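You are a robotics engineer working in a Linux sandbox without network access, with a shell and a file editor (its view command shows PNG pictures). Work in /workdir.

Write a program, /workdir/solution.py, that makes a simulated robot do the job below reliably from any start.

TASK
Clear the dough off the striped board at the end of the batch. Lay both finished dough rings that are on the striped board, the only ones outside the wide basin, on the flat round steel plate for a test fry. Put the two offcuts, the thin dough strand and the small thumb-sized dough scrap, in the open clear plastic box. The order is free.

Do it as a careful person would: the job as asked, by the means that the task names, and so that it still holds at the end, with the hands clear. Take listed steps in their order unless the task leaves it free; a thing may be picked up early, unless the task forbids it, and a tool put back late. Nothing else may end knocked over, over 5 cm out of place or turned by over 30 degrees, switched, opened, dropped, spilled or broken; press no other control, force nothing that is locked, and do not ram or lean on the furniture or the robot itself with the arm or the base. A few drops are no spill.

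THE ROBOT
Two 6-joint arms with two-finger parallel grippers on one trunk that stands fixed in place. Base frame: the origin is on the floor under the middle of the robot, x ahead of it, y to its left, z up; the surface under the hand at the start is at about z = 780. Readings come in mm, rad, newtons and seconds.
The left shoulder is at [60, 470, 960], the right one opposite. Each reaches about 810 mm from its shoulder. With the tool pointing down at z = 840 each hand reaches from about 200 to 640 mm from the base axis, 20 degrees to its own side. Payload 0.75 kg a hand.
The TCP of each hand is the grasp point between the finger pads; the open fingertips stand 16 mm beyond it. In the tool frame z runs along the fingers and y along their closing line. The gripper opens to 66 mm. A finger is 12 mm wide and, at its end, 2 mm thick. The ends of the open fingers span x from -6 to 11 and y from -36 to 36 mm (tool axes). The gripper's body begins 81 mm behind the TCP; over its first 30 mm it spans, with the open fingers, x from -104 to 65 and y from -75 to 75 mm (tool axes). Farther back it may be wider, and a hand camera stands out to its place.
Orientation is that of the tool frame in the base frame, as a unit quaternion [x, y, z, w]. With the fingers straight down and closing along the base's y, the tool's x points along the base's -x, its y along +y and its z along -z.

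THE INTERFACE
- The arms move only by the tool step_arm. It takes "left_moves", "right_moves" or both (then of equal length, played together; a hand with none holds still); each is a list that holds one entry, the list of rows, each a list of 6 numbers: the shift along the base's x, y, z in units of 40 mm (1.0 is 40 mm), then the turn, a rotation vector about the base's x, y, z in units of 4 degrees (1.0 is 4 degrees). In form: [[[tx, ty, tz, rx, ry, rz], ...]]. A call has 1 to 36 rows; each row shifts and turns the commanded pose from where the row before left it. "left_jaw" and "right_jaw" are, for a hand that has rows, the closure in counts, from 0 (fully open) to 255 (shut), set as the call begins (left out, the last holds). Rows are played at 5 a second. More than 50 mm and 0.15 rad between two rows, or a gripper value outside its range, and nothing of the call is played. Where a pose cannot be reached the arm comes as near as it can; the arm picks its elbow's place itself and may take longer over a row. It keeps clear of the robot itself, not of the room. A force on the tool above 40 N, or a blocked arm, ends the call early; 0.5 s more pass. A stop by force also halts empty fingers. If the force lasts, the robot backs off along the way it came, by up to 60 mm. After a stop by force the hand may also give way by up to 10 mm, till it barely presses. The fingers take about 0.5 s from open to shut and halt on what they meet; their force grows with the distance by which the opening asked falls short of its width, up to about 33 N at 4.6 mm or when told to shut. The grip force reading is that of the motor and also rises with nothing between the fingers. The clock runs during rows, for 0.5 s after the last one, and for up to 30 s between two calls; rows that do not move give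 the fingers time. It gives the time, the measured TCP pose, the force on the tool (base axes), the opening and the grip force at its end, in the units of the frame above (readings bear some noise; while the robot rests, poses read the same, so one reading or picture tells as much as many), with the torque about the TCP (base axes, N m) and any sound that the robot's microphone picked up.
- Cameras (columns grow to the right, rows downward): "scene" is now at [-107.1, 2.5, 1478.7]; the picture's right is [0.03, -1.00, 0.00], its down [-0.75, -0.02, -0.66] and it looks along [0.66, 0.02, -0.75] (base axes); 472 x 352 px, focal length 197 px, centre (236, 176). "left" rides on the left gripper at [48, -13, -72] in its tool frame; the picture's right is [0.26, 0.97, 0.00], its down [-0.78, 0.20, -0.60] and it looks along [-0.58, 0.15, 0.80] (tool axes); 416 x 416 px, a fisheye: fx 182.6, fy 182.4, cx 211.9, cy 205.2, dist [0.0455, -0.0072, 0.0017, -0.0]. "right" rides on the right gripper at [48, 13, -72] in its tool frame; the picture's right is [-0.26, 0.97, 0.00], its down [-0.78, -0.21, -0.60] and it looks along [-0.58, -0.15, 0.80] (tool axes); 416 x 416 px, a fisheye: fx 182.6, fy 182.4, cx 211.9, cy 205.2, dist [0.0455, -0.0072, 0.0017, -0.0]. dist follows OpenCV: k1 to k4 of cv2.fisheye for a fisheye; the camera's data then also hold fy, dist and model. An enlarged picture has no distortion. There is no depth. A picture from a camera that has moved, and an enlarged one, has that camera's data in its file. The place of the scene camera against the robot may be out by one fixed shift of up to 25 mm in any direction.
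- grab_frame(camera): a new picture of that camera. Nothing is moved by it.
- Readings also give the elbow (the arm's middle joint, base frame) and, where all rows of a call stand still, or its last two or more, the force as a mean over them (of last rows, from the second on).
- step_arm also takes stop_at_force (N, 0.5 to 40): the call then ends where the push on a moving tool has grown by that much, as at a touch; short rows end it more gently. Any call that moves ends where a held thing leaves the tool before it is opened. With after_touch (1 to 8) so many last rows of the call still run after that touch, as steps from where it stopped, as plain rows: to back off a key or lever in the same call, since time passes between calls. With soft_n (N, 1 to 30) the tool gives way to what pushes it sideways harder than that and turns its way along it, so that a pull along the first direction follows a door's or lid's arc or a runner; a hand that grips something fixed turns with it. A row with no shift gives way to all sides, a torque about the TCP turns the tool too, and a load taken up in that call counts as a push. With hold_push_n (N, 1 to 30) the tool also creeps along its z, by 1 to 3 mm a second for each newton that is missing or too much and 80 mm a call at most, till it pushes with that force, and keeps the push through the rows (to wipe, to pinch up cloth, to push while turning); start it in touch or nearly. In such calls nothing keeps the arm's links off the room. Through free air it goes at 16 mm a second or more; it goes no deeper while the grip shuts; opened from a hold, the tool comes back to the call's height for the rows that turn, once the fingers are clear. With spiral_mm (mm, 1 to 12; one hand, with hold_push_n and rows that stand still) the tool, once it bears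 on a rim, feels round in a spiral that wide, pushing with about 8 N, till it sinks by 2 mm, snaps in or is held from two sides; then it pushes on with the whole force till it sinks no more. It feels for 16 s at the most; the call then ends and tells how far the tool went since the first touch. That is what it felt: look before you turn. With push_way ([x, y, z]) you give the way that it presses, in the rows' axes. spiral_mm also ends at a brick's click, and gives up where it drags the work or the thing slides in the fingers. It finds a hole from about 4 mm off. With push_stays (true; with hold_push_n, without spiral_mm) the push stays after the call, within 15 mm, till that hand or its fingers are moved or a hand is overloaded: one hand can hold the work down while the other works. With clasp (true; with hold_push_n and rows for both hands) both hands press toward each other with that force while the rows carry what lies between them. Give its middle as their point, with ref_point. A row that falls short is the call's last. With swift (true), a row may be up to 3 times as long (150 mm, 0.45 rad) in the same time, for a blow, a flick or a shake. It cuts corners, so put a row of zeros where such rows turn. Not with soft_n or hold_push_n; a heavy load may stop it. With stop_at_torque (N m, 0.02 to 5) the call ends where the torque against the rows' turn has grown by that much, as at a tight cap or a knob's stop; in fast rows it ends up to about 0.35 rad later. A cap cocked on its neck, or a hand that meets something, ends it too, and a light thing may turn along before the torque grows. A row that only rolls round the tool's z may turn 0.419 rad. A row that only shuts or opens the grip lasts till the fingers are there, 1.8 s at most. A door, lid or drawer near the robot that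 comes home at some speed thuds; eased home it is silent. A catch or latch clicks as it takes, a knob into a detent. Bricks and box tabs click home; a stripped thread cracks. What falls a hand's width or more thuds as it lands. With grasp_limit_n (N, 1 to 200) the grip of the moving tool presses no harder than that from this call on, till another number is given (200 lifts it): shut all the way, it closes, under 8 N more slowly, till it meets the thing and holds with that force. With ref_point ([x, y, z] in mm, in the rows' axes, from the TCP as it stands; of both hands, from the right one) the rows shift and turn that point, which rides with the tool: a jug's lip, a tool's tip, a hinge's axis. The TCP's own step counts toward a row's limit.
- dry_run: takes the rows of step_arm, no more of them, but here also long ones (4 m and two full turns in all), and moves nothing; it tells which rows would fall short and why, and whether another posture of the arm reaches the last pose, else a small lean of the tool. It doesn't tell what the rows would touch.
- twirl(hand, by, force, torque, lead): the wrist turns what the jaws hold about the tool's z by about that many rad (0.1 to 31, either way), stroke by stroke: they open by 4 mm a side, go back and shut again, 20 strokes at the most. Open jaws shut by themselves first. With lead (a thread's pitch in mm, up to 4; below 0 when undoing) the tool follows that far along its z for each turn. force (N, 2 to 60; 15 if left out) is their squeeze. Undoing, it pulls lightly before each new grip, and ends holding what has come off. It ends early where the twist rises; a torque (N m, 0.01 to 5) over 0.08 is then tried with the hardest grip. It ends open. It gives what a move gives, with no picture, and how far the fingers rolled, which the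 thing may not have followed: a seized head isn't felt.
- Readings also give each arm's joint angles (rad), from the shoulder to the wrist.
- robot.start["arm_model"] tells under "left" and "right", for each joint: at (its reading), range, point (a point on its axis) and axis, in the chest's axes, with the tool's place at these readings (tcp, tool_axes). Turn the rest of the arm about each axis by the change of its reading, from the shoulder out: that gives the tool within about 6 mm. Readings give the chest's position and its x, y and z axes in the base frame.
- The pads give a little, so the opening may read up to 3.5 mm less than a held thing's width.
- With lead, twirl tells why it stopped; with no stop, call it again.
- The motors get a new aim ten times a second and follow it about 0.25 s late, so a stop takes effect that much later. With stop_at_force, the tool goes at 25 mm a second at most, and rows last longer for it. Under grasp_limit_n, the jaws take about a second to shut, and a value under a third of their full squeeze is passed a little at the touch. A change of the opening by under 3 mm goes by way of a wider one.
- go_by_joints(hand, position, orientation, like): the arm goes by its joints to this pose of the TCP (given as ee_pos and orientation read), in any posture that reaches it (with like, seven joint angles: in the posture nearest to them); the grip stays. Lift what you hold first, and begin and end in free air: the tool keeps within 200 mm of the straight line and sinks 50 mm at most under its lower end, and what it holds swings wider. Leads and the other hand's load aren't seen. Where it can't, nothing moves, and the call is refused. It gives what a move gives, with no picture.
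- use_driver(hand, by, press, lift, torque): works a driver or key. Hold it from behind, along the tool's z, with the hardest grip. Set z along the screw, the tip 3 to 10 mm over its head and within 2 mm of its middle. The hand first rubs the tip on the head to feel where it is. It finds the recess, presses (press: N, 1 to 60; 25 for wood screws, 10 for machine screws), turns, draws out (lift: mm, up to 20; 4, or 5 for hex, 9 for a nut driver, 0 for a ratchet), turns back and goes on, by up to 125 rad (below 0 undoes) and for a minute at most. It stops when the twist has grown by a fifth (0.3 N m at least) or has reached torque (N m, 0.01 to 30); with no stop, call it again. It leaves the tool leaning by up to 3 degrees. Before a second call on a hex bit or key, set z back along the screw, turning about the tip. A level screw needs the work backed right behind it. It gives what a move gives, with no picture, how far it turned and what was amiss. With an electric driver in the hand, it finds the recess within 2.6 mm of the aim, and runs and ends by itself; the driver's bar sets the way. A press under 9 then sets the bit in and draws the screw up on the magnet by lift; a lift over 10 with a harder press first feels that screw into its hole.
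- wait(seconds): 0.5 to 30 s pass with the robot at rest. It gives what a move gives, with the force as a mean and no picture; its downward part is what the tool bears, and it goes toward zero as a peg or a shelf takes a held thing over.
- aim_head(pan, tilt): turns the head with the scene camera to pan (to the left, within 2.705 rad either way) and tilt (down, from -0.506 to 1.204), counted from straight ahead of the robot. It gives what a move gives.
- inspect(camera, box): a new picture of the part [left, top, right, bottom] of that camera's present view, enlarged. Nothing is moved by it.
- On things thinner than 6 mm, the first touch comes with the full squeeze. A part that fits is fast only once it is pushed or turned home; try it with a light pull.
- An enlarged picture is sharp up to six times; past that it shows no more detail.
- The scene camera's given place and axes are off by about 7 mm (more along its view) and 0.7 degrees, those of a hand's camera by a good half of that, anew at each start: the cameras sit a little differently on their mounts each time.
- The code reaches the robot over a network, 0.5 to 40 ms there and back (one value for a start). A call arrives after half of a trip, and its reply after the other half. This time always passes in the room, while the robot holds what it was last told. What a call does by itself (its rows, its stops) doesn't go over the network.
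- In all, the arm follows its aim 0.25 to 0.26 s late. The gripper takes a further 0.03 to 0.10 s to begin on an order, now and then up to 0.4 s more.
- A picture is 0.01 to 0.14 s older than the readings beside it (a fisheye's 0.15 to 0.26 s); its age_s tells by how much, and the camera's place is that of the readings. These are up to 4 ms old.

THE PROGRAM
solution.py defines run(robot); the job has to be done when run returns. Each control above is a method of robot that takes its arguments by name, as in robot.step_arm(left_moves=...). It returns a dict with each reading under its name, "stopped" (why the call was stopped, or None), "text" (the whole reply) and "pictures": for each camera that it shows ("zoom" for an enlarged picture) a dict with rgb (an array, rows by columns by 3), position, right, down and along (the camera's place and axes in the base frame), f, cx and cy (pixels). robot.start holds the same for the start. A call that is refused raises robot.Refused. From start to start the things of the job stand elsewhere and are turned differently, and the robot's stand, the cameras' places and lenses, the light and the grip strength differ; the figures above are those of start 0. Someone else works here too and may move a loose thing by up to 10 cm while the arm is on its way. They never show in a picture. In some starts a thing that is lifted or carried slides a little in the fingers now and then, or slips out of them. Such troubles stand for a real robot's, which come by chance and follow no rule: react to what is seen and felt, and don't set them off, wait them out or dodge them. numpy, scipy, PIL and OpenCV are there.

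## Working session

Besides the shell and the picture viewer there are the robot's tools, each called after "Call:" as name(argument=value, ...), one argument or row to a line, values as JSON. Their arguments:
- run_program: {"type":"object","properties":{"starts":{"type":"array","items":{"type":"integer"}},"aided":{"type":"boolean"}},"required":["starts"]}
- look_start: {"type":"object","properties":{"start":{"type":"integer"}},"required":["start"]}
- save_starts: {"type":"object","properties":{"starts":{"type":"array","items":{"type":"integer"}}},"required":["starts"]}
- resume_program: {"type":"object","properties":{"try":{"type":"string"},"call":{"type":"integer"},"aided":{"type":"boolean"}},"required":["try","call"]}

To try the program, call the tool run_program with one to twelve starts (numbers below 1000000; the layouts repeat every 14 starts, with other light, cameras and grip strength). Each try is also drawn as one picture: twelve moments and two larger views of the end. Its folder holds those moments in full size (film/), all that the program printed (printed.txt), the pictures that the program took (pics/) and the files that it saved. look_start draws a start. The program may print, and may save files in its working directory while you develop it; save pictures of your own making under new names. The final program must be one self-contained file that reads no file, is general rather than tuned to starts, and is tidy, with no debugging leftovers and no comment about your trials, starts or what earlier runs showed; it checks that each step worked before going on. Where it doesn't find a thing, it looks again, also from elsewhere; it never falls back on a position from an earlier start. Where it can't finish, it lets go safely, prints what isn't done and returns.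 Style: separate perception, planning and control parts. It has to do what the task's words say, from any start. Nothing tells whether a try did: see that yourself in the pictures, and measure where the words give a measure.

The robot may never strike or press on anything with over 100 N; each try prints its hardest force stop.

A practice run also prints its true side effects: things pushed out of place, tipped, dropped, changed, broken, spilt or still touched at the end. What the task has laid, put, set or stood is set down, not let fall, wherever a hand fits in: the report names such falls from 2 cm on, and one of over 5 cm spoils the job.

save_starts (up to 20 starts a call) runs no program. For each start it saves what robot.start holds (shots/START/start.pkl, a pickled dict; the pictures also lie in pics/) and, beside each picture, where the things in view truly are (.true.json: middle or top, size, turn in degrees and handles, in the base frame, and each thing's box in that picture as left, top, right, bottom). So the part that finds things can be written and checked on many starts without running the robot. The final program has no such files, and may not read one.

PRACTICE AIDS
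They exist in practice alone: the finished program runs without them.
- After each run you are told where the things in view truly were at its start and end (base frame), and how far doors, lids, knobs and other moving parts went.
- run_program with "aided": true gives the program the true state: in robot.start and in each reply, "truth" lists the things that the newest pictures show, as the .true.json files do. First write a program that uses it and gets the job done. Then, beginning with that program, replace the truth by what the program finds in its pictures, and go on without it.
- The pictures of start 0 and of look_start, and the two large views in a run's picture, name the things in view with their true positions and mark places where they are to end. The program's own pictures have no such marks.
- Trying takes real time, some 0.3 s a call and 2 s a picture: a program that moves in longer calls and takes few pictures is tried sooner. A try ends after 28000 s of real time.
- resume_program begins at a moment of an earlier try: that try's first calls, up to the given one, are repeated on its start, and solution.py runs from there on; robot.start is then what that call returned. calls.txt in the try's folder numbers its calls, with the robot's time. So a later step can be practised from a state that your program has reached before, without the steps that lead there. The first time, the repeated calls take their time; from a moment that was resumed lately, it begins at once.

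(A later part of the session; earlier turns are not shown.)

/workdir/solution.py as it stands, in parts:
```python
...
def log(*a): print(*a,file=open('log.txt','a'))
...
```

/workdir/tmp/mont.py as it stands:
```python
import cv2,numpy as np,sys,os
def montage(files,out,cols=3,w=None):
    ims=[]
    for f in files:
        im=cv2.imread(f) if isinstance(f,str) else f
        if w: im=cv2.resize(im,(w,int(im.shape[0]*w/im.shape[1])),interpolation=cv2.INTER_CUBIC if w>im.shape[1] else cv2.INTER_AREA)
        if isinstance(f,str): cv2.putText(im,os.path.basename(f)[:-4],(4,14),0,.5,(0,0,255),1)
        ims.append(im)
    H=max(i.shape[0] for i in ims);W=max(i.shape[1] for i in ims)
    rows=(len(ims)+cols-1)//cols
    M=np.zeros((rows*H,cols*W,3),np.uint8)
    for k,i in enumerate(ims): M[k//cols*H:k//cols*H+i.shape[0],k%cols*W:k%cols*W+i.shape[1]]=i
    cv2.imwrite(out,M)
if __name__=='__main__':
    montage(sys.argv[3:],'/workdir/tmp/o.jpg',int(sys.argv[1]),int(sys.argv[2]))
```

```bash
cd /workdir; grep -E "^(=|   |close|lift|carry|open)" runs/007_start11/log.txt | sed -E 's/cmd \[[^]]*\] //; s/rot \[[^]]*\] //' | cut -c1-200
```

```text
===== ring 25.0
   look h True [554.44  43.49 846.47] shift [ 0.82 20.16  0.21] [-1.76  2.4   1.25] level -3.6
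   seen ring [ 1.03 -0.56  0.  ]
   look h True [560.04  27.35 829.51] shift [ 0.09 21.   -1.64] [-1.53  2.49  1.12] level 0.3
   seen ring [ 1.2  -0.21  0.  ]
   look touch True [564.18  21.56 803.63] shift [ 0.87 21.02 -1.65] [-1.76  2.2   1.22] level 0.1
   want [560.2   23.06 798.  ]
close l t 24.7 err [-1.47  2.56 -4.24] F [ 17.  -14.8   4.7] [3.68, -3.31, 4.36] w 0.1 5.7  
   truth [([559.0, 9.0, 798.0], 803.0, [[570.0, -6.0, 802.0], [551.0, 23.0, 797.0], [545.0, 18.0, 800.0], [562.0, -6.0, 800.0]])]
lift l t 26.9 err [ -1.07   2.36 -19.64] F [-9.6 10.4  1. ]  w 0.1 5.2  
   truth [([558.0, 9.0, 862.0], 866.0, [[570.0, -7.0, 864.0], [549.0, 22.0, 863.0], [544.0, 17.0, 864.0], [562.0, -7.0, 862.0]])]
   truth [([558.0, 9.0, 862.0], 866.0, [[570.0, -7.0, 864.0], [549.0, 22.0, 863.0], [544.0, 17.0, 864.0], [562.0, -7.0, 862.0]])]
carry l t 30.3 err [ -3.15   3.   -55.15] F [ 13.1 -12.3  -3.7]  w 0.1 5.1  
   tip [414.68 153.13 782.53]
   truth [([407.0, 138.0, 788.0], 795.0, [[416.0, 123.0, 784.0], [404.0, 151.0, 792.0], [394.0, 146.0, 792.0], [410.0, 122.0, 789.0]])]
open l t 40.9 err [ -0.41   1.7  -31.5 ] F [ 0.   1.1 11.4] [0.23, 0.83, 11.68] w 12.0 0.0  
   truth []
===== ring 9.0
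   look h True [472.14  30.96 802.43] shift [-1.54 20.47  1.71] [-1.76  2.62  0.44] level -1.0
   seen ring [ 0.3  -0.51  0.  ]
   look h True [482.76  20.84 842.43] shift [-1.33 20.68  2.19] [-1.47  2.73  0.87] level -0.0
   seen ring [ 0.45 -0.36  0.  ]
   look touch True [478.62  23.51 798.51] shift [-1.63 20.93  0.57] [-1.64  2.7   0.65] level 0.0
   want [479.92  23.44 798.  ]
close l t 59.8 err [ -3.15   3.67 -45.05] F [-16.5  19.7   1.3] [-9.22, 10.85, 2.01] w 0.0 30.1  
   truth [([479.0, 8.0, 800.0], 806.0, [[492.0, -4.0, 801.0], [468.0, 25.0, 799.0], [466.0, 17.0, 799.0], [490.0, -6.0, 803.0]])]
lift l t 62.3 err [ -4.55   5.07 -55.55] F [-8.6 11.   1. ]  w 0.0 28.9  
   truth [([478.0, 10.0, 869.0], 876.0, [[491.0, -2.0, 870.0], [471.0, 28.0, 861.0], [467.0, 25.0, 868.0], [489.0, -5.0, 871.0]])]
   truth [([478.0, 10.0, 869.0], 876.0, [[491.0, -2.0, 870.0], [472.0, 27.0, 861.0], [468.0, 25.0, 868.0], [489.0, -5.0, 872.0]])]
carry l t 65.5 err [-10.78   6.8  -99.05] F [ 13.7 -13.5  -4. ]  w 0.0 29.9  
   tip [411.38 175.29 785.28]
   truth [([399.0, 145.0, 787.0], 793.0, [[407.0, 122.0, 785.0], [398.0, 165.0, 785.0], [387.0, 162.0, 786.0], [400.0, 120.0, 788.0]]), ([409.0, 159.0, 786.0], 795.0, [[423.0, 145.0, 790.0], [395.0, 1
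open l t 73.5 err [ -5.98   3.3  -79.18] F [-7.1  5.2  8.1] [-5.99, 5.27, 8.34] w 12.0 0.0  
   truth []
===== scrap 0.0
   look h True [ 489.66 -198.27  869.55] shift [-2.58  8.64  3.05] [ 1.57  4.23 -3.13] level 5.9
   seen scrap [-0.1   1.42  0.  ]
   look h True [ 494.51 -206.04  827.91] shift [-2.31  7.04  0.3 ] [ 1.5   4.15 -3.63] level 0.6
   seen scrap [-0.19  1.97  0.  ]
   look touch True [ 496.85 -204.01  796.76] shift [-2.17  6.41  0.12] [ 1.32  4.14 -3.92] level -0.6
   want [ 495.28 -203.63  804.  ]
close r t 98.9 err [-3.75  0.94  8.16] F [-2.1 -0.2 10.2] [-0.83, 0.25, 10.53] w 15.7 3.0  
   truth [([499.0, -220.0, 805.0], 814.0, [[507.0, -235.0, 806.0], [503.0, -205.0, 808.0], [493.0, -204.0, 805.0], [490.0, -229.0, 804.0]])]
lift r t 101.6 err [ -5.35  -3.06 -16.44] F [-0.5 -0.6 -8.6] [-1.4, -0.68, -8.04] w 6.4 12.8  
   truth [([496.0, -223.0, 860.0], 873.0, [[502.0, -243.0, 863.0], [498.0, -202.0, 859.0], [490.0, -203.0, 860.0], [492.0, -239.0, 859.0]])]
   truth [([496.0, -223.0, 860.0], 873.0, [[502.0, -243.0, 864.0], [498.0, -202.0, 859.0], [490.0, -203.0, 860.0], [492.0, -239.0, 859.0]])]
carry r t 105.6 err [ 2.01 -4.19  1.65] F [-12.2 -21.1  -4.4]  w 5.3 5.3  
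   tip [352.91 -14.1  784.43]
   truth [([360.0, -38.0, 795.0], 809.0, [[367.0, -60.0, 800.0], [361.0, -13.0, 794.0], [353.0, -14.0, 795.0], [358.0, -58.0, 794.0]])]
open r t 117.3 err [ 0.22  0.6  14.91] F [-0.5 -0.3 12.9] [-0.25, 0.27, 13.95] w 16.2 0.0  
   truth []
===== strand 5.0
   look h True [ 534.84 -131.79  854.64] shift [-4.72  5.16  0.03] [ 1.06  3.99 -3.53] level -0.0
   seen strand [0.95 5.79 0.  ]
   look h True [ 542.3  -119.39  830.16] shift [-4.16  4.37 -0.75] [ 0.97  4.01 -3.57] level -0.1
   seen strand [0.83 5.5  0.  ]
   look touch True [ 540.52 -120.33  797.15] shift [-4.08  3.47 -1.06] [ 1.01  3.85 -3.76] level 0.2
   want [ 540.79 -120.04  798.  ]
close r t 140.7 err [-0.99 -3.33  7.92] F [14.1  9.2 11.6] [8.34, 5.85, 10.81] w 0.0 27.8  
   truth [([545.0, -140.0, 798.0], 800.0, [[566.0, -152.0, 798.0], [519.0, -110.0, 798.0], [515.0, -110.0, 798.0], [559.0, -176.0, 798.0]])]
lift r t 143.3 err [ -5.29  -5.33 -23.68] F [-2.6 -2.  -8.7] [-1.63, -1.24, -8.17] w 0.0 27.5  
   truth [([543.0, -135.0, 832.0], 849.0, [[563.0, -135.0, 827.0], [515.0, -123.0, 823.0], [516.0, -133.0, 833.0], [565.0, -148.0, 807.0]])]
   truth [([543.0, -135.0, 833.0], 849.0, [[564.0, -135.0, 827.0], [515.0, -123.0, 823.0], [515.0, -131.0, 830.0], [566.0, -148.0, 807.0]])]
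carry r t 147.5 err [  1.9   -2.83 -14.29] F [11.8 18.3 -1.7]  w 0.0 25.3  
   tip [314.59 -19.48 783.19]
   truth [([320.0, -38.0, 787.0], 794.0, [[336.0, -32.0, 792.0], [316.0, -15.0, 790.0], [299.0, -60.0, 786.0], [317.0, -63.0, 787.0]])]
open r t 159.0 err [ 0.6  -0.47 10.52] F [-4.2 -5.8  8.8] [-3.14, -6.48, 9.56] w 11.9 0.2  
   truth []
```

```bash
cd /workdir; grep -v -E "^(   |down)" runs/007_start11/log.txt | sed -E 's/rot \[[^]]*\] //; s/\] \[[^]]*\] w/] w/' | head -26 | cut -c1-130; cat > tmp/v.py <<'E'
import pickle,cv2,sys
sys.path.insert(0,'tmp')
from mont import montage
ims=[]
for e in pickle.load(open(f'runs/{sys.argv[1]}/log.pkl','rb')):
    if e['tag'] in sys.argv[3:]:
        im=e['pic']['rgb'][...,::-1].copy();cv2.putText(im,e['tag'],(4,14),0,.5,(0,0,255),1);ims.append(im)
montage(ims,'tmp/o.jpg',int(sys.argv[2]),300)
E
python3 tmp/v.py 007_start11 5 closed lifted set left
```

```text
 l t 3.2 cmd [ 290.  320. 1100.] err [ 3.6 -3.2 -0.6] F [10.5 -6.1  4.3] w 40.0 0.1  
 r t 6.3 cmd [ 290. -320. 1100.] err [4.3 5.  2.7] F [8.2 7.8 5.1] w 40.0 0.0  
===== ring 25.0
 l t 11.3 cmd [555.65  26.27 935.56] err [-3.65 -0.37 -5.86] F [-22.5  20.4  -5.5]  w 37.9 0.1  
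 l t 12.5 cmd [555.65  26.27 875.56] err [ -5.05   0.03 -13.66] F [ 12.4 -12.2   2.8]  w 37.9 0.1  
 l t 14.1 cmd [560.32   5.13 854.92] err [-4.42  3.87 -8.32] F [-9.5  9.3  2.7]  w 37.9 0.1  
 l t 15.2 cmd [560.57   0.84 835.44] err [-3.27  5.26 -5.84] F [-23.1  21.8   1.5]  w 37.9 0.2  
close l t 24.7 cmd [560.57   0.84 820.44] err [-1.47  2.56 -4.24] F [ 17.  -14.8   4.7] w 0.1 5.7  
lift l t 26.9 cmd [560.57   0.84 900.44] err [ -1.07   2.36 -19.64] F [-9.6 10.4  1. ]  w 0.1 5.2  
 l t 27.8 cmd [560.57   0.84 940.44] err [ -2.57   3.76 -56.44] F [-5.7  6.  -1.6]  w 0.0 5.6  
carry l t 30.3 cmd [414.45 130.5  932.65] err [ -3.15   3.   -55.15] F [ 13.1 -12.3  -3.7]  w 0.1 5.1  
 l t 31.4 cmd [414.45 130.5  877.65] err [ -2.55   1.6  -37.05] F [ 2.2 -2.7  5.8]  w 0.1 5.5  
 l t 32.4 cmd [417.01 128.9  859.7 ] err [ -5.71   5.3  -39.4 ] F [-10.9  11.    1.9]  w 0.1 5.4  
open l t 40.9 cmd [417.01 128.9  831.7 ] err [ -0.41   1.7  -31.5 ] F [ 0.   1.1 11.4] w 12.0 0.0  
 l t 43.2 cmd [417.01 128.9  951.7 ] err [ -5.71   6.6  -59.6 ] F [-0.1 -0.1 -8.9]  w 12.0 0.0  
 l t 45.9 cmd [ 290.  320. 1100.] err [  1.3  -1.7 -40.6] F [ 9.5 -7.1  3.4]  w 12.0 0.1  
===== ring 9.0
 l t 49.3 cmd [477.95   2.31 937.83] err [ -2.25   5.39 -43.73] F [-14.3  16.4  -1.3]  w 37.9 0.0  
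 l t 50.5 cmd [477.95   2.31 877.83] err [ -4.45   7.49 -60.93] F [ 21.3 -23.4  -1.3]  w 37.9 0.1  
 l t 51.7 cmd [485.    -5.16 901.37] err [ -1.9    5.16 -44.97] F [ 7.5 -7.2  3.2]  w 37.9 0.1  
 l t 53.1 cmd [482.35  -2.77 868.95] err [ -2.55   5.27 -51.45] F [ 11.  -12.5   3.1]  w 37.9 0.0  
close l t 59.8 cmd [482.35  -2.77 862.95] err [ -3.15   3.67 -45.05] F [-16.5  19.7   1.3] w 0.0 30.1  
lift l t 62.3 cmd [482.35  -2.77 942.95] err [ -4.55   5.07 -55.55] F [-8.6 11.   1. ]  w 0.0 28.9  
 l t 63.2 cmd [482.35  -2.77 982.95] err [ -5.05   5.87 -93.55] F [-7.1  9.1  0.5]  w 0.0 30.0  
carry l t 65.5 cmd [416.88 150.7  930.45] err [-10.78   6.8  -99.05] F [ 13.7 -13.5  -4. ]  w 0.0 29.9  
 l t 66.7 cmd [416.88 150.7  875.45] err [ -4.18   1.4  -75.05] F [ 0.9 -0.3 13.7]  w 0.0 30.7  
```

View /workdir/tmp/o.jpg

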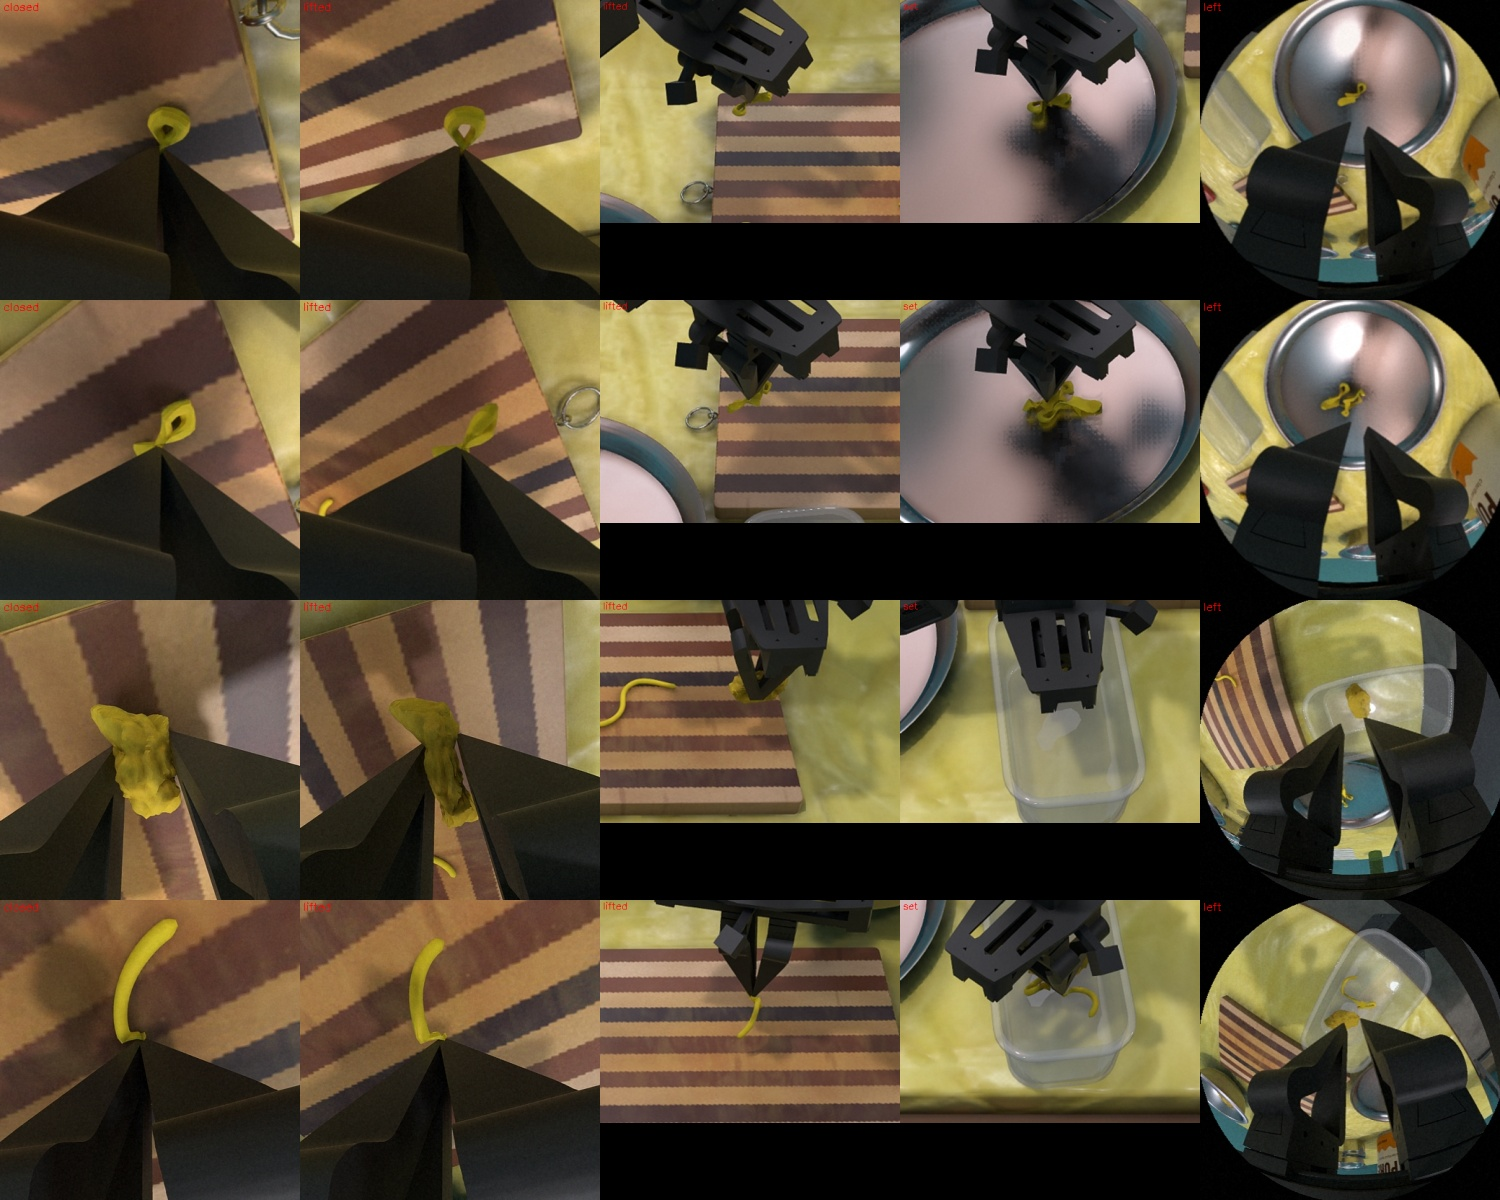

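```bash
cd /workdir && ls . dev tmp runs && cat dev/p0_head.py dev/p1_picture.py
```

```text
.:
dev
pics
runs
shots
solution.py
start0
tmp

dev:
geo0.py
lib0.py
p0_head.py
p1_picture.py
p2_things.py
p3_dough.py

runs:
002_start1
003_start1
003_start11
004_start0
004_start2
005_start10
005_start13
005_start5
005_start7
006_start11
007_start11

tmp:
a.py
ld.py
m.py
m0.jpg
m1.jpg
m2.jpg
m3.jpg
mont.py
o.jpg
v.py
"""Clear the dough off the striped board: the rings onto the steel plate, the offcuts into the box.

The head camera maps the table. A hand's true pose in that map is measured with its own camera,
against the board's stripes and its own fingertips. Lengths are in mm, angles in rad.
"""
import copy
from dataclasses import dataclass, field

import cv2
import numpy as np
from scipy import ndimage
from scipy.optimize import least_squares, minimize
from scipy.signal import find_peaks
from scipy.spatial.transform import Rotation

DEG = np.pi / 180
UP = np.array([0.0, 0.0, 1.0])

# Sizes of the things.
TABLE_Z = 780.0
BOARD_Z = TABLE_Z + 16
BOARD_HALF = np.array([149.0, 104.2])
PLATE_FLOOR_Z = TABLE_Z + 4
PLATE_RIM_Z = TABLE_Z + 25
PLATE_RADIUS = 127.0
BOX_FLOOR_Z = TABLE_Z + 4
BOX_RIM_Z = TABLE_Z + 61
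BOX_RIM_HALF = np.array([81.0, 45.0])
BOX_FOOT_HALF = np.array([70.0, 35.0])
BOX_CORNER = 20.0

# The robot's build. The "tip" is the middle between the ends of the two fingers.
SIDE = {"left": 1, "right": -1}
SHOULDER = {name: np.array([60.0, 470.0 * side, 960.0]) for name, side in SIDE.items()}
TIP_IN_TOOL = np.array([2.5, 0.0, 16.0])
TIP_HALF_WIDTH = 5.1
WRIST_TO_TIP = 216.0
FULL_OPENING = 66.0
TOOL_DOWN = np.diag([-1.0, 1.0, -1.0])


# ======================================================================================
# Geometry
# ======================================================================================

def turn(vector):
    return Rotation.from_rotvec(vector).as_matrix()


def turn_vector(matrix):
    return Rotation.from_matrix(matrix).as_rotvec()


def heading(angle):
    return np.array([np.cos(angle), np.sin(angle)])


def angle_of(vector):
    return float(np.arctan2(vector[1], vector[0]))


def wrap(angle, period=2 * np.pi):
    return (angle + period / 2) % period - period / 2


def length(vectors):
    return np.linalg.norm(vectors, axis=-1)


def at_height(xy, z):
    xy = np.asarray(xy, float)[..., :2]
    return np.concatenate([xy, np.full_like(xy[..., :1], z)], axis=-1)


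def rectangle_distance(xy, half, corner=0.0):
    """Signed distance to a centred rectangle with round corners; below zero inside."""
    q = np.abs(xy[..., :2]) - half + corner
    return length(np.maximum(q, 0)) + np.minimum(q.max(axis=-1), 0) - corner


@dataclass
class Pose:
    p: np.ndarray
    R: np.ndarray

    @staticmethod
    def flat(xy, yaw=0.0):
        return Pose(at_height(xy, 0.0), turn(yaw * UP))

    @property
    def yaw(self):
        return angle_of(self.R[:, 0])

    def __matmul__(self, other):
        return Pose(self.to_world(other.p), self.R @ other.R)

    def inverse(self):
        return Pose(-self.R.T @ self.p, self.R.T)

    def to_world(self, points):
        return np.asarray(points, float) @ self.R.T + self.p

    def to_local(self, points):
        return (np.asarray(points, float) - self.p) @ self.R

    def moved(self, shift, rotation=(0, 0, 0)):
        return Pose(self.p + shift, turn(rotation) @ self.R)


class Grid:
    """Square cells on a level plane; rows run along the frame's x, columns along its y."""

    def __init__(self, frame, half, z, cell):
        self.frame, self.z, self.cell = frame, z, cell
        self.middle = np.ceil(np.broadcast_to(half, 2) / cell).astype(int)
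        index = np.moveaxis(np.indices(2 * self.middle + 1), 0, -1)
        self.local = (index - self.middle) * cell
        self.points = self.point(index)

    def point(self, index):
        return self.frame.to_world(at_height((np.asarray(index) - self.middle) * self.cell, self.z))


# ======================================================================================
# Perception
# ======================================================================================

class Picture:
    """A picture with its camera, as layers that do not depend on exposure or colour cast.

    light is the log brightness; red and blue are log ratios to green, counted from the cloth's.
    """

    def __init__(self, data, cloth=None):
        u, _, vt = np.linalg.svd(np.array([data["right"], data["down"], data["along"]], float).T)
        self.pose = Pose(np.array(data["position"], float), u @ vt)
        self.focal = np.array([data["f"], data.get("fy", data["f"])], float)
        self.centre = np.array([data["cx"], data["cy"]], float) - 0.5
        self.fisheye = np.r_[1.0, data["dist"]] if data.get("model") == "fisheye" else None
        rgb = cv2.GaussianBlur(np.asarray(data["rgb"], np.float32), (0, 0), 0.7)
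        log = np.log(rgb + 8)
        self.size = np.array(rgb.shape[1::-1])
        self.light = (log[..., 0] + log[..., 1]) / 2
        red, blue = log[..., 0] - log[..., 1], log[..., 2] - log[..., 1]
        if cloth is None:
            yellow = (np.abs(red - 0.05) < 0.13) & (np.abs(blue + 0.58) < 0.25) & (self.light > 4.3)
            cloth = [np.median(layer[yellow]) for layer in (red, blue)] if yellow.any() else [0.05, -0.56]
        self.cloth = cloth
        self.red, self.blue = red - cloth[0], blue - cloth[1]
        self.usable = (rgb.max(axis=-1) > 22).astype(np.float32)

    def seen_from(self, pose):
        other = copy.copy(self)
        other.pose = pose
        return other

    def pixel(self, points):
        d = self.pose.to_local(points)
        if self.fisheye is None:
            return d[..., :2] / np.maximum(d[..., 2:], 1.0) * self.focal + self.centre
        radius = length(d[..., :2]) + 1e-9
        theta = np.arctan2(radius, d[..., 2])
        scale = theta * np.polyval(self.fisheye[::-1], theta ** 2) / radius
        return d[..., :2] * scale[..., None] * self.focal + self.centre

    def local_ray(self, pixels):
        xy = (np.asarray(pixels, float) - self.centre) / self.focal
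        radius = length(xy)[..., None] + 1e-9
        theta = np.arctan(radius)
        if self.fisheye is not None:
            for _ in range(8):
                theta = radius / np.polyval(self.fisheye[::-1], theta ** 2)
        return np.concatenate([xy / radius * np.sin(theta), np.cos(theta)], axis=-1)

    def point(self, pixels, z):
        return hit_level(self.pose.p, self.local_ray(pixels) @ self.pose.R.T, z)

    def sample(self, points):
        """The layers at an array of points in space."""
        uv = np.clip(self.pixel(points), -9, 9999).astype(np.float32)
        light, red, blue, usable = (cv2.remap(layer, uv[..., 0], uv[..., 1], cv2.INTER_LINEAR)
                                    for layer in (self.light, self.red, self.blue, self.usable))
        return Colours(light, red, blue, usable > 0.99)

    def colours(self):
        return Colours(self.light, self.red, self.blue, self.usable > 0.99)

    def hide(self, corners):
        """Leave out of all searches what the convex body with these corners covers."""
        share = np.linspace(0, 1, 6)[:, None, None, None]
        spans = share * corners[:, None] + (1 - share) * corners[None]
        pixels = np.clip(self.pixel(spans.reshape(-1, 3)), -5000, 5000).astype(np.int32)
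        cv2.fillConvexPoly(self.usable, cv2.convexHull(pixels), 0)


@dataclass
class Colours:
    light: np.ndarray
    red: np.ndarray
    blue: np.ndarray
    usable: np.ndarray

    def cloth(self):
        return self.usable & (np.abs(self.red) < 0.09) & (np.abs(self.blue + 0.03) < 0.2)

    def wood(self):
        return self.usable & (self.red > 0.13) & (self.red < 0.7) & (np.abs(self.blue - 0.25) < 0.3)

    def steel(self):
        return self.usable & (self.blue > 0.4) & (self.red < 0.25)

    def plastic(self):
        return self.usable & (np.abs(self.red + 0.03) < 0.1) & (self.blue > 0.15) & (self.blue < 0.55)


def hit_level(origin, rays, z):
    return origin + rays * (z - origin[2]) / np.minimum(rays[..., 2:], -1e-3)


def correlate(image, kernel):
    return cv2.filter2D(np.float32(image), -1, np.float32(kernel), borderType=cv2.BORDER_CONSTANT)


def peak(scores):
    """Index of the highest value of a 2D array, to a fraction of a cell, and that value."""
    inner = scores[1:-1, 1:-1]
    i, j = np.add(np.unravel_index(np.argmax(inner), inner.shape), 1)
    index = [i + vertex(*scores[i - 1:i + 2, j]), j + vertex(*scores[i, j - 1:j + 2])]
    return np.array(index), float(scores[i, j])


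def vertex(before, here, after):
    return np.clip((after - before) / np.maximum(4 * here - 2 * before - 2 * after, 1e-9), -0.5, 0.5)


# ---- The hand's own fingers ----

def finger_outline(side, opening):
    """The edges round a finger's end that the hand's camera sees, from the tip, in tool axes."""
    w = TIP_HALF_WIDTH
    outline = np.array([[w + 2.3, 8.5, -14], [w, 1.2, 0], [w, 0, 0], [-w, 0, 0], [-w - 5, 1.3, -16]])
    return (outline + [0, opening / 2, 0]) * [1, side, 1]


def finger_bodies(side, opening):
    """Convex bodies that enclose a finger, from the tip, in tool axes."""
    levels = [(1.5, 6.5, 3), (-38, 13, 24), (-48, 20, 40), (-80, 22, 44)]
    rings = [[[x, side * (opening / 2 + y), z] for x in (-half, half) for y in (-1.5, depth)]
             for z, half, depth in levels]
    return [np.array(lower + upper) for lower, upper in zip(rings, rings[1:])]


def find_finger(picture, side, opening):
    """Pixel of the middle of a finger's end, and the contrast of its outline there."""
    outline = picture.pixel(finger_outline(side, opening))
    end = picture.pixel([0, side * opening / 2, 0])
    brightness = np.exp(picture.light - np.percentile(picture.light, 90))
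    slope = [ndimage.gaussian_filter(brightness, 1.0, order=order) for order in ((0, 1), (1, 0))]
    reach = int(np.abs(outline - end).max()) + 3
    score = np.zeros_like(picture.light)
    for start, stop in zip(outline, outline[1:]):
        along = (stop - start) / length(stop - start)
        outward = side * (along[0] * slope[1] - along[1] * slope[0])
        askew = np.abs(along[0] * slope[0] + along[1] * slope[1])
        line = np.zeros((2 * reach + 1, 2 * reach + 1), np.uint8)
        ends = [tuple(int(v) for v in np.round((q - end + reach) * 16)) for q in (start, stop)]
        cv2.line(line, *ends, 255, 1, cv2.LINE_AA, 4)
        weight = min(length(stop - start), 25.0) / 80
        score += weight * correlate(np.sqrt(np.clip(outward - askew, 0, None)), line / line.sum())
    near = length(np.moveaxis(np.indices(score.shape), 0, -1) - end[::-1]) < 0.16 * picture.focal[0]
    index, contrast = peak(score * near)
    return index[::-1], contrast


def locate_camera_on_hand(picture, opening):
    """The camera's pose seen from the tip, given a picture posed roughly so; None if unsure."""
    first = picture.pose
    for _ in range(2):
        ends, contrast = zip(*(find_finger(picture, side, opening) for side in (-1, 1)))
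        rays = picture.local_ray(np.array(ends)) @ first.R.T
        span = np.array([0, opening, 0])
        ranges = np.linalg.lstsq(np.c_[-rays[0], rays[1]], span, rcond=None)[0]
        misfit = length(ranges[1] * rays[1] - ranges[0] * rays[0] - span)
        picture = picture.seen_from(Pose(-ranges @ rays / 2, first.R))
        if misfit > 0.04 * opening or length(picture.pose.p - first.p) > 30:
            return None
    return picture.pose if min(contrast) > 0.04 else None
```

```bash
cd /workdir && cat dev/p2_things.py dev/p3_dough.py
```

```text
# ---- The board ----

@dataclass
class Board:
    """The frame's x runs along the stripes; stripes lists (y, sign of the step in brightness)."""
    frame: Pose
    stripes: list = field(default_factory=list)

    def distance(self, points):
        return rectangle_distance(self.frame.to_local(at_height(points, 0)), BOARD_HALF)


def best_placement(grid, inside, around, distance, yaws, border=18.0):
    """Where a shape best covers `inside` with `around` all round it: its frame and a score to 1."""
    cells = Grid(Pose.flat([0, 0]), 210, 0, grid.cell).points
    best = (None, -np.inf)
    for yaw in yaws:
        d = distance(Pose.flat([0, 0], yaw).to_local(cells))
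        core, rim = d < 0, (d > 6) & (d < 6 + border)
        index, score = peak(correlate(inside, core / core.sum()) + correlate(around, rim / rim.sum()))
        if score / 2 > best[1]:
            best = (Pose.flat(grid.point(index), yaw), score / 2)
    return best


def find_board(picture, centre, half):
    grid = Grid(Pose.flat(centre), half, BOARD_Z, 5.0)
    seen = picture.sample(grid.points)
    frame, score = best_placement(grid, seen.wood(), ~seen.wood(),
                                  lambda xy: rectangle_distance(xy, BOARD_HALF),
                                  np.arange(0, 180, 4) * DEG)
    return Board(frame) if score > 0.7 else None


def read_stripes(picture, board):
    grid = Grid(board.frame, BOARD_HALF - [10, 5], BOARD_Z, 0.5)
    brightness = np.exp(picture.sample(grid.points).light)
    slope = np.median(ndimage.gaussian_filter(brightness, (8, 2), order=(0, 1)), axis=0)
    size = np.abs(slope)
    found, _ = find_peaks(size, height=0.25 * size.max(), distance=16)
    return [(grid.local[0, j, 1] + grid.cell * vertex(*size[j - 1:j + 2]), np.sign(slope[j]))
            for j in found]


def board_edges(picture, board, reach):
    """Edge points near the board's sides and stripes: rows of (u, v, axis, offset, mm per pixel).

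    Also gives the number of places at which an edge should have been in view.
    """
    lines = [(axis, side * BOARD_HALF[axis], -side, False) for axis in (0, 1) for side in (-1, 1)]
    lines += [(1, y, sign, True) for y, sign in board.stripes]
    across = np.arange(-reach - 1, reach + 1.1, 0.5)
    found, in_view = [], 0
    for axis, offset, sign, is_stripe in lines:
        count = int((BOARD_HALF[1 - axis] - 8) / 4)
        along = np.arange(8 * count) - 4 * count + 0.5
        local = np.stack(np.broadcast_arrays(offset + across, along[:, None]), axis=-1)
        points = board.frame.to_world(at_height(local[..., ::-1] if axis else local, BOARD_Z))
        seen = picture.sample(points)

        def grouped(values):
            return values.reshape(count, 8, *values.shape[1:]).mean(axis=1)

        points = grouped(points)
        if is_stripe:
            signal = grouped(np.exp(seen.light))
            signal /= signal.mean(axis=1, keepdims=True)
        else:
            signal = grouped(np.clip(seen.red + seen.blue, 0, 0.6))
        slope = sign * ndimage.gaussian_filter1d(signal, 2, axis=1, order=1, mode="nearest")
        i, j = np.arange(count), slope[:, 1:-1].argmax(axis=1) + 1
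        pixels, step = picture.pixel(points[i, j]), picture.pixel(points[i, j + 1])
        step -= pixels
        pixels += step * vertex(slope[i, j - 1], slope[i, j], slope[i, j + 1])[:, None]
        coarseness = 0.5 / (length(step) + 1e-9)
        visible = (grouped(seen.usable).min(axis=1) > 0.99) & (coarseness < 4.5)
        in_view += visible.sum()
        rows = np.c_[pixels, np.full(count, axis), np.full(count, offset), coarseness]
        found.append(rows[visible & (slope[i, j] > 0.012)])
    return np.concatenate(found), in_view


def align_with_board(picture, board, doubt):
    """The camera pose at which the picture matches the board, or None.

    doubt is the expected error of the picture's own pose: three shifts, then three turns.
    """
    def posed(x):
        return picture.pose.moved(*np.split(x * doubt, 2))

    def on_board(x, rays):
        camera = board.frame.inverse() @ posed(x)
        return hit_level(camera.p, rays @ camera.R.T, BOARD_Z)

    def match_area():
        seen, kernel = picture.colours(), np.ones((5, 5), np.uint8)
        wood, cloth = (cv2.morphologyEx(np.uint8(mask), cv2.MORPH_OPEN, kernel)[::5, ::5] > 0
                       for mask in (seen.wood(), seen.cloth()))
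        rays = picture.local_ray(5 * np.argwhere(wood | cloth)[:, ::-1])
        sign = np.where(wood[wood | cloth], 1.0, -1.0)
        near = np.abs(rectangle_distance(on_board(np.zeros(6), rays), BOARD_HALF)) < 70
        rays, sign = rays[near], sign[near]

        def misplaced(x):
            error = np.maximum(sign * rectangle_distance(on_board(x, rays), BOARD_HALF), 0)
            return np.r_[2 * damped(error / 8), x]

        return least_squares(misplaced, np.zeros(6), max_nfev=30).x

    def match_edges(x):
        for reach in (9, 7, 4, 3):
            edges, in_view = board_edges(picture.seen_from(posed(x)), board, reach)
            if len(edges) < 40:
                return x, 0, 0.0
            rays, axis = picture.local_ray(edges[:, :2]), edges[:, 2].astype(int)

            def errors(x):
                offsets = on_board(x, rays)[np.arange(len(edges)), axis]
                return (offsets - edges[:, 3]) / (0.3 + 0.4 * edges[:, 4])

            x = least_squares(lambda x: np.r_[damped(errors(x) * 3 / reach), x], x, max_nfev=20).x
        fitting = np.sum(np.abs(errors(x)) < 1.5)
        return x, fitting, fitting / in_view

    x, fitting, share = match_edges(np.zeros(6))
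    if share < 0.9:
        x, fitting, share = max((x, fitting, share), match_edges(match_area()), key=lambda m: m[1])
    return posed(x) if fitting >= 60 and share > 0.65 else None


def damped(errors):
    """Residuals whose squares grow only slowly past one, so that outliers count little."""
    return np.sign(errors) * np.sqrt(np.log1p(errors ** 2))


# ---- The plate and the box ----

def plate_distance(plate, points):
    return length(np.asarray(points)[..., :2] - plate.p[:2]) - PLATE_RADIUS


def box_distance(box, points, z=BOX_RIM_Z):
    """Signed distance to the outside of the box's wall at a height."""
    share = np.clip((np.asarray(z) - TABLE_Z) / (BOX_RIM_Z - TABLE_Z), 0, 1)[..., None]
    half = BOX_FOOT_HALF + share * (BOX_RIM_HALF - BOX_FOOT_HALF)
    return rectangle_distance(box.to_local(at_height(points, 0)), half, BOX_CORNER)


def find_plate(picture, centre, half):
    grid = Grid(Pose.flat(centre), half, PLATE_RIM_Z, 4.0)
    seen = picture.sample(grid.points)
    evidence = 1.0 * seen.steel() - (seen.cloth() | seen.wood() & ~seen.steel())
    unseen = 0.4 * ~seen.usable
    frame, score = best_placement(grid, evidence + unseen, unseen - evidence,
                                  lambda xy: length(xy) - PLATE_RADIUS + 3, [0.0])
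    return frame if score > 0.6 else None


def box_evidence(seen):
    """Above zero where the cloth shows paled by the clear plastic, below where it is bare."""
    over_cloth = seen.usable & (np.abs(seen.red + 0.02) < 0.11) & (seen.blue < 0.55) & (seen.blue > -0.2)
    return over_cloth * np.clip((seen.blue - 0.15) / 0.08, -1, 1) - 0.5 * (seen.wood() & (seen.red > 0.2))


def find_box(picture, centre, half):
    grid = Grid(Pose.flat(centre), half, (TABLE_Z + BOX_RIM_Z) / 2 + 5, 5.0)
    seen = picture.sample(grid.points)
    evidence = box_evidence(seen)
    unseen = 0.4 * ~seen.usable
    around = np.where(seen.wood(), 1.0, -evidence)
    frame, score = best_placement(grid, evidence + unseen, around + unseen,
                                  lambda xy: rectangle_distance(xy, BOX_RIM_HALF + 4, BOX_CORNER),
                                  np.arange(0, 180, 10) * DEG, border=25.0)
    return frame if score > 0.55 else None


def fit_box(picture, rough):
    """Refine the box's frame by its silhouette."""
    grid = Grid(rough, BOX_RIM_HALF + 75, BOX_RIM_Z, 2.0)
    evidence = box_evidence(picture.sample(grid.points))
    rays = grid.points[evidence != 0] - picture.pose.p
    evidence = evidence[evidence != 0]
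    heights = np.linspace(TABLE_Z + 2, BOX_RIM_Z, 4)[:, None]
    levels = hit_level(picture.pose.p, rays[None], heights[..., None])

    def placed(x):
        return Pose.flat(rough.p[:2] + x[:2], rough.yaw + x[2] * DEG)

    def mismatch(x):
        outside = box_distance(placed(x), levels, heights).min(axis=0)
        return evidence @ np.clip(outside / 3, -1, 1)

    start = np.vstack([np.zeros(3), 8 * np.eye(3)])
    return placed(minimize(mismatch, start[0], method="Nelder-Mead",
                           options={"initial_simplex": start, "xatol": 0.3, "fatol": 1.0}).x)


# ---- The dough ----

@dataclass
class Table:
    board: Board
    plate: Pose
    box: Pose

    def support_under(self, picture, pixel):
        """What a thing seen at this pixel lies on, and the height of that surface."""
        if box_distance(self.box, picture.point(pixel, BOX_FLOOR_Z + 4), BOX_FLOOR_Z) < 4:
            return "box", BOX_FLOOR_Z
        if plate_distance(self.plate, picture.point(pixel, PLATE_FLOOR_Z + 4)) < -8:
            return "plate", PLATE_FLOOR_Z
        if self.board.distance(picture.point(pixel, BOARD_Z + 3)) < 1:
            return "board", BOARD_Z
        return "cloth", TABLE_Z


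@dataclass
class Piece:
    """A bit of dough: kind is ring, strand or scrap; points cover it at half its height."""
    kind: str
    points: np.ndarray
    support: str
    floor: float

    @property
    def centre(self):
        if self.kind == "ring":
            return at_height(cv2.minAreaRect(np.float32(self.points[:, :2]))[0], self.points[0, 2])
        return self.points.mean(axis=0)


def dough_mask(seen):
    hue = seen.usable & (seen.red > -0.08) & (seen.red < 0.22)
    sure = hue & (seen.blue < -0.42) & (seen.light > 4.0)
    likely = np.uint8(hue & (seen.blue < -0.27))
    labels, count = ndimage.label(cv2.morphologyEx(likely, cv2.MORPH_CLOSE, np.ones((3, 3))), np.ones((3, 3)))
    index = np.arange(count + 1)
    good = (ndimage.sum(sure, labels, index) >= 5) & (ndimage.mean(sure, labels, index) > 0.2)
    return np.where(good[labels], labels, 0)


def find_dough(picture, table):
    labels = dough_mask(picture.colours())
    pieces = []
    for label in np.unique(labels)[1:]:
        blob = labels == label
        middle = np.argwhere(blob).mean(axis=0)[::-1]
        support, floor = table.support_under(picture, middle)
        grid = Grid(Pose.flat(picture.point(middle, floor + 2)), 80, floor + 2, 1.0)
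        uv = np.float32(picture.pixel(grid.points))
        shape = cv2.remap(np.float32(blob), uv[..., 0], uv[..., 1], cv2.INTER_LINEAR) > 0.5
        kind = kind_of(shape)
        if kind:
            height = floor + (8 if kind == "scrap" else 2)
            pieces.append(Piece(kind, picture.point(uv[shape], height), support, floor))
    return pieces


def kind_of(shape):
    """The kind of dough that a top view with cells of 1 mm shows, or None."""
    if not 50 < shape.sum() < 2200:
        return None
    thickness = 2 * ndimage.distance_transform_edt(shape).max()
    extent = max(cv2.minAreaRect(np.float32(np.argwhere(shape)))[1])
    if thickness > 12:
        return "scrap" if extent < 65 else None
    return "strand" if extent > 38 else "ring" if extent > 15 else None
```

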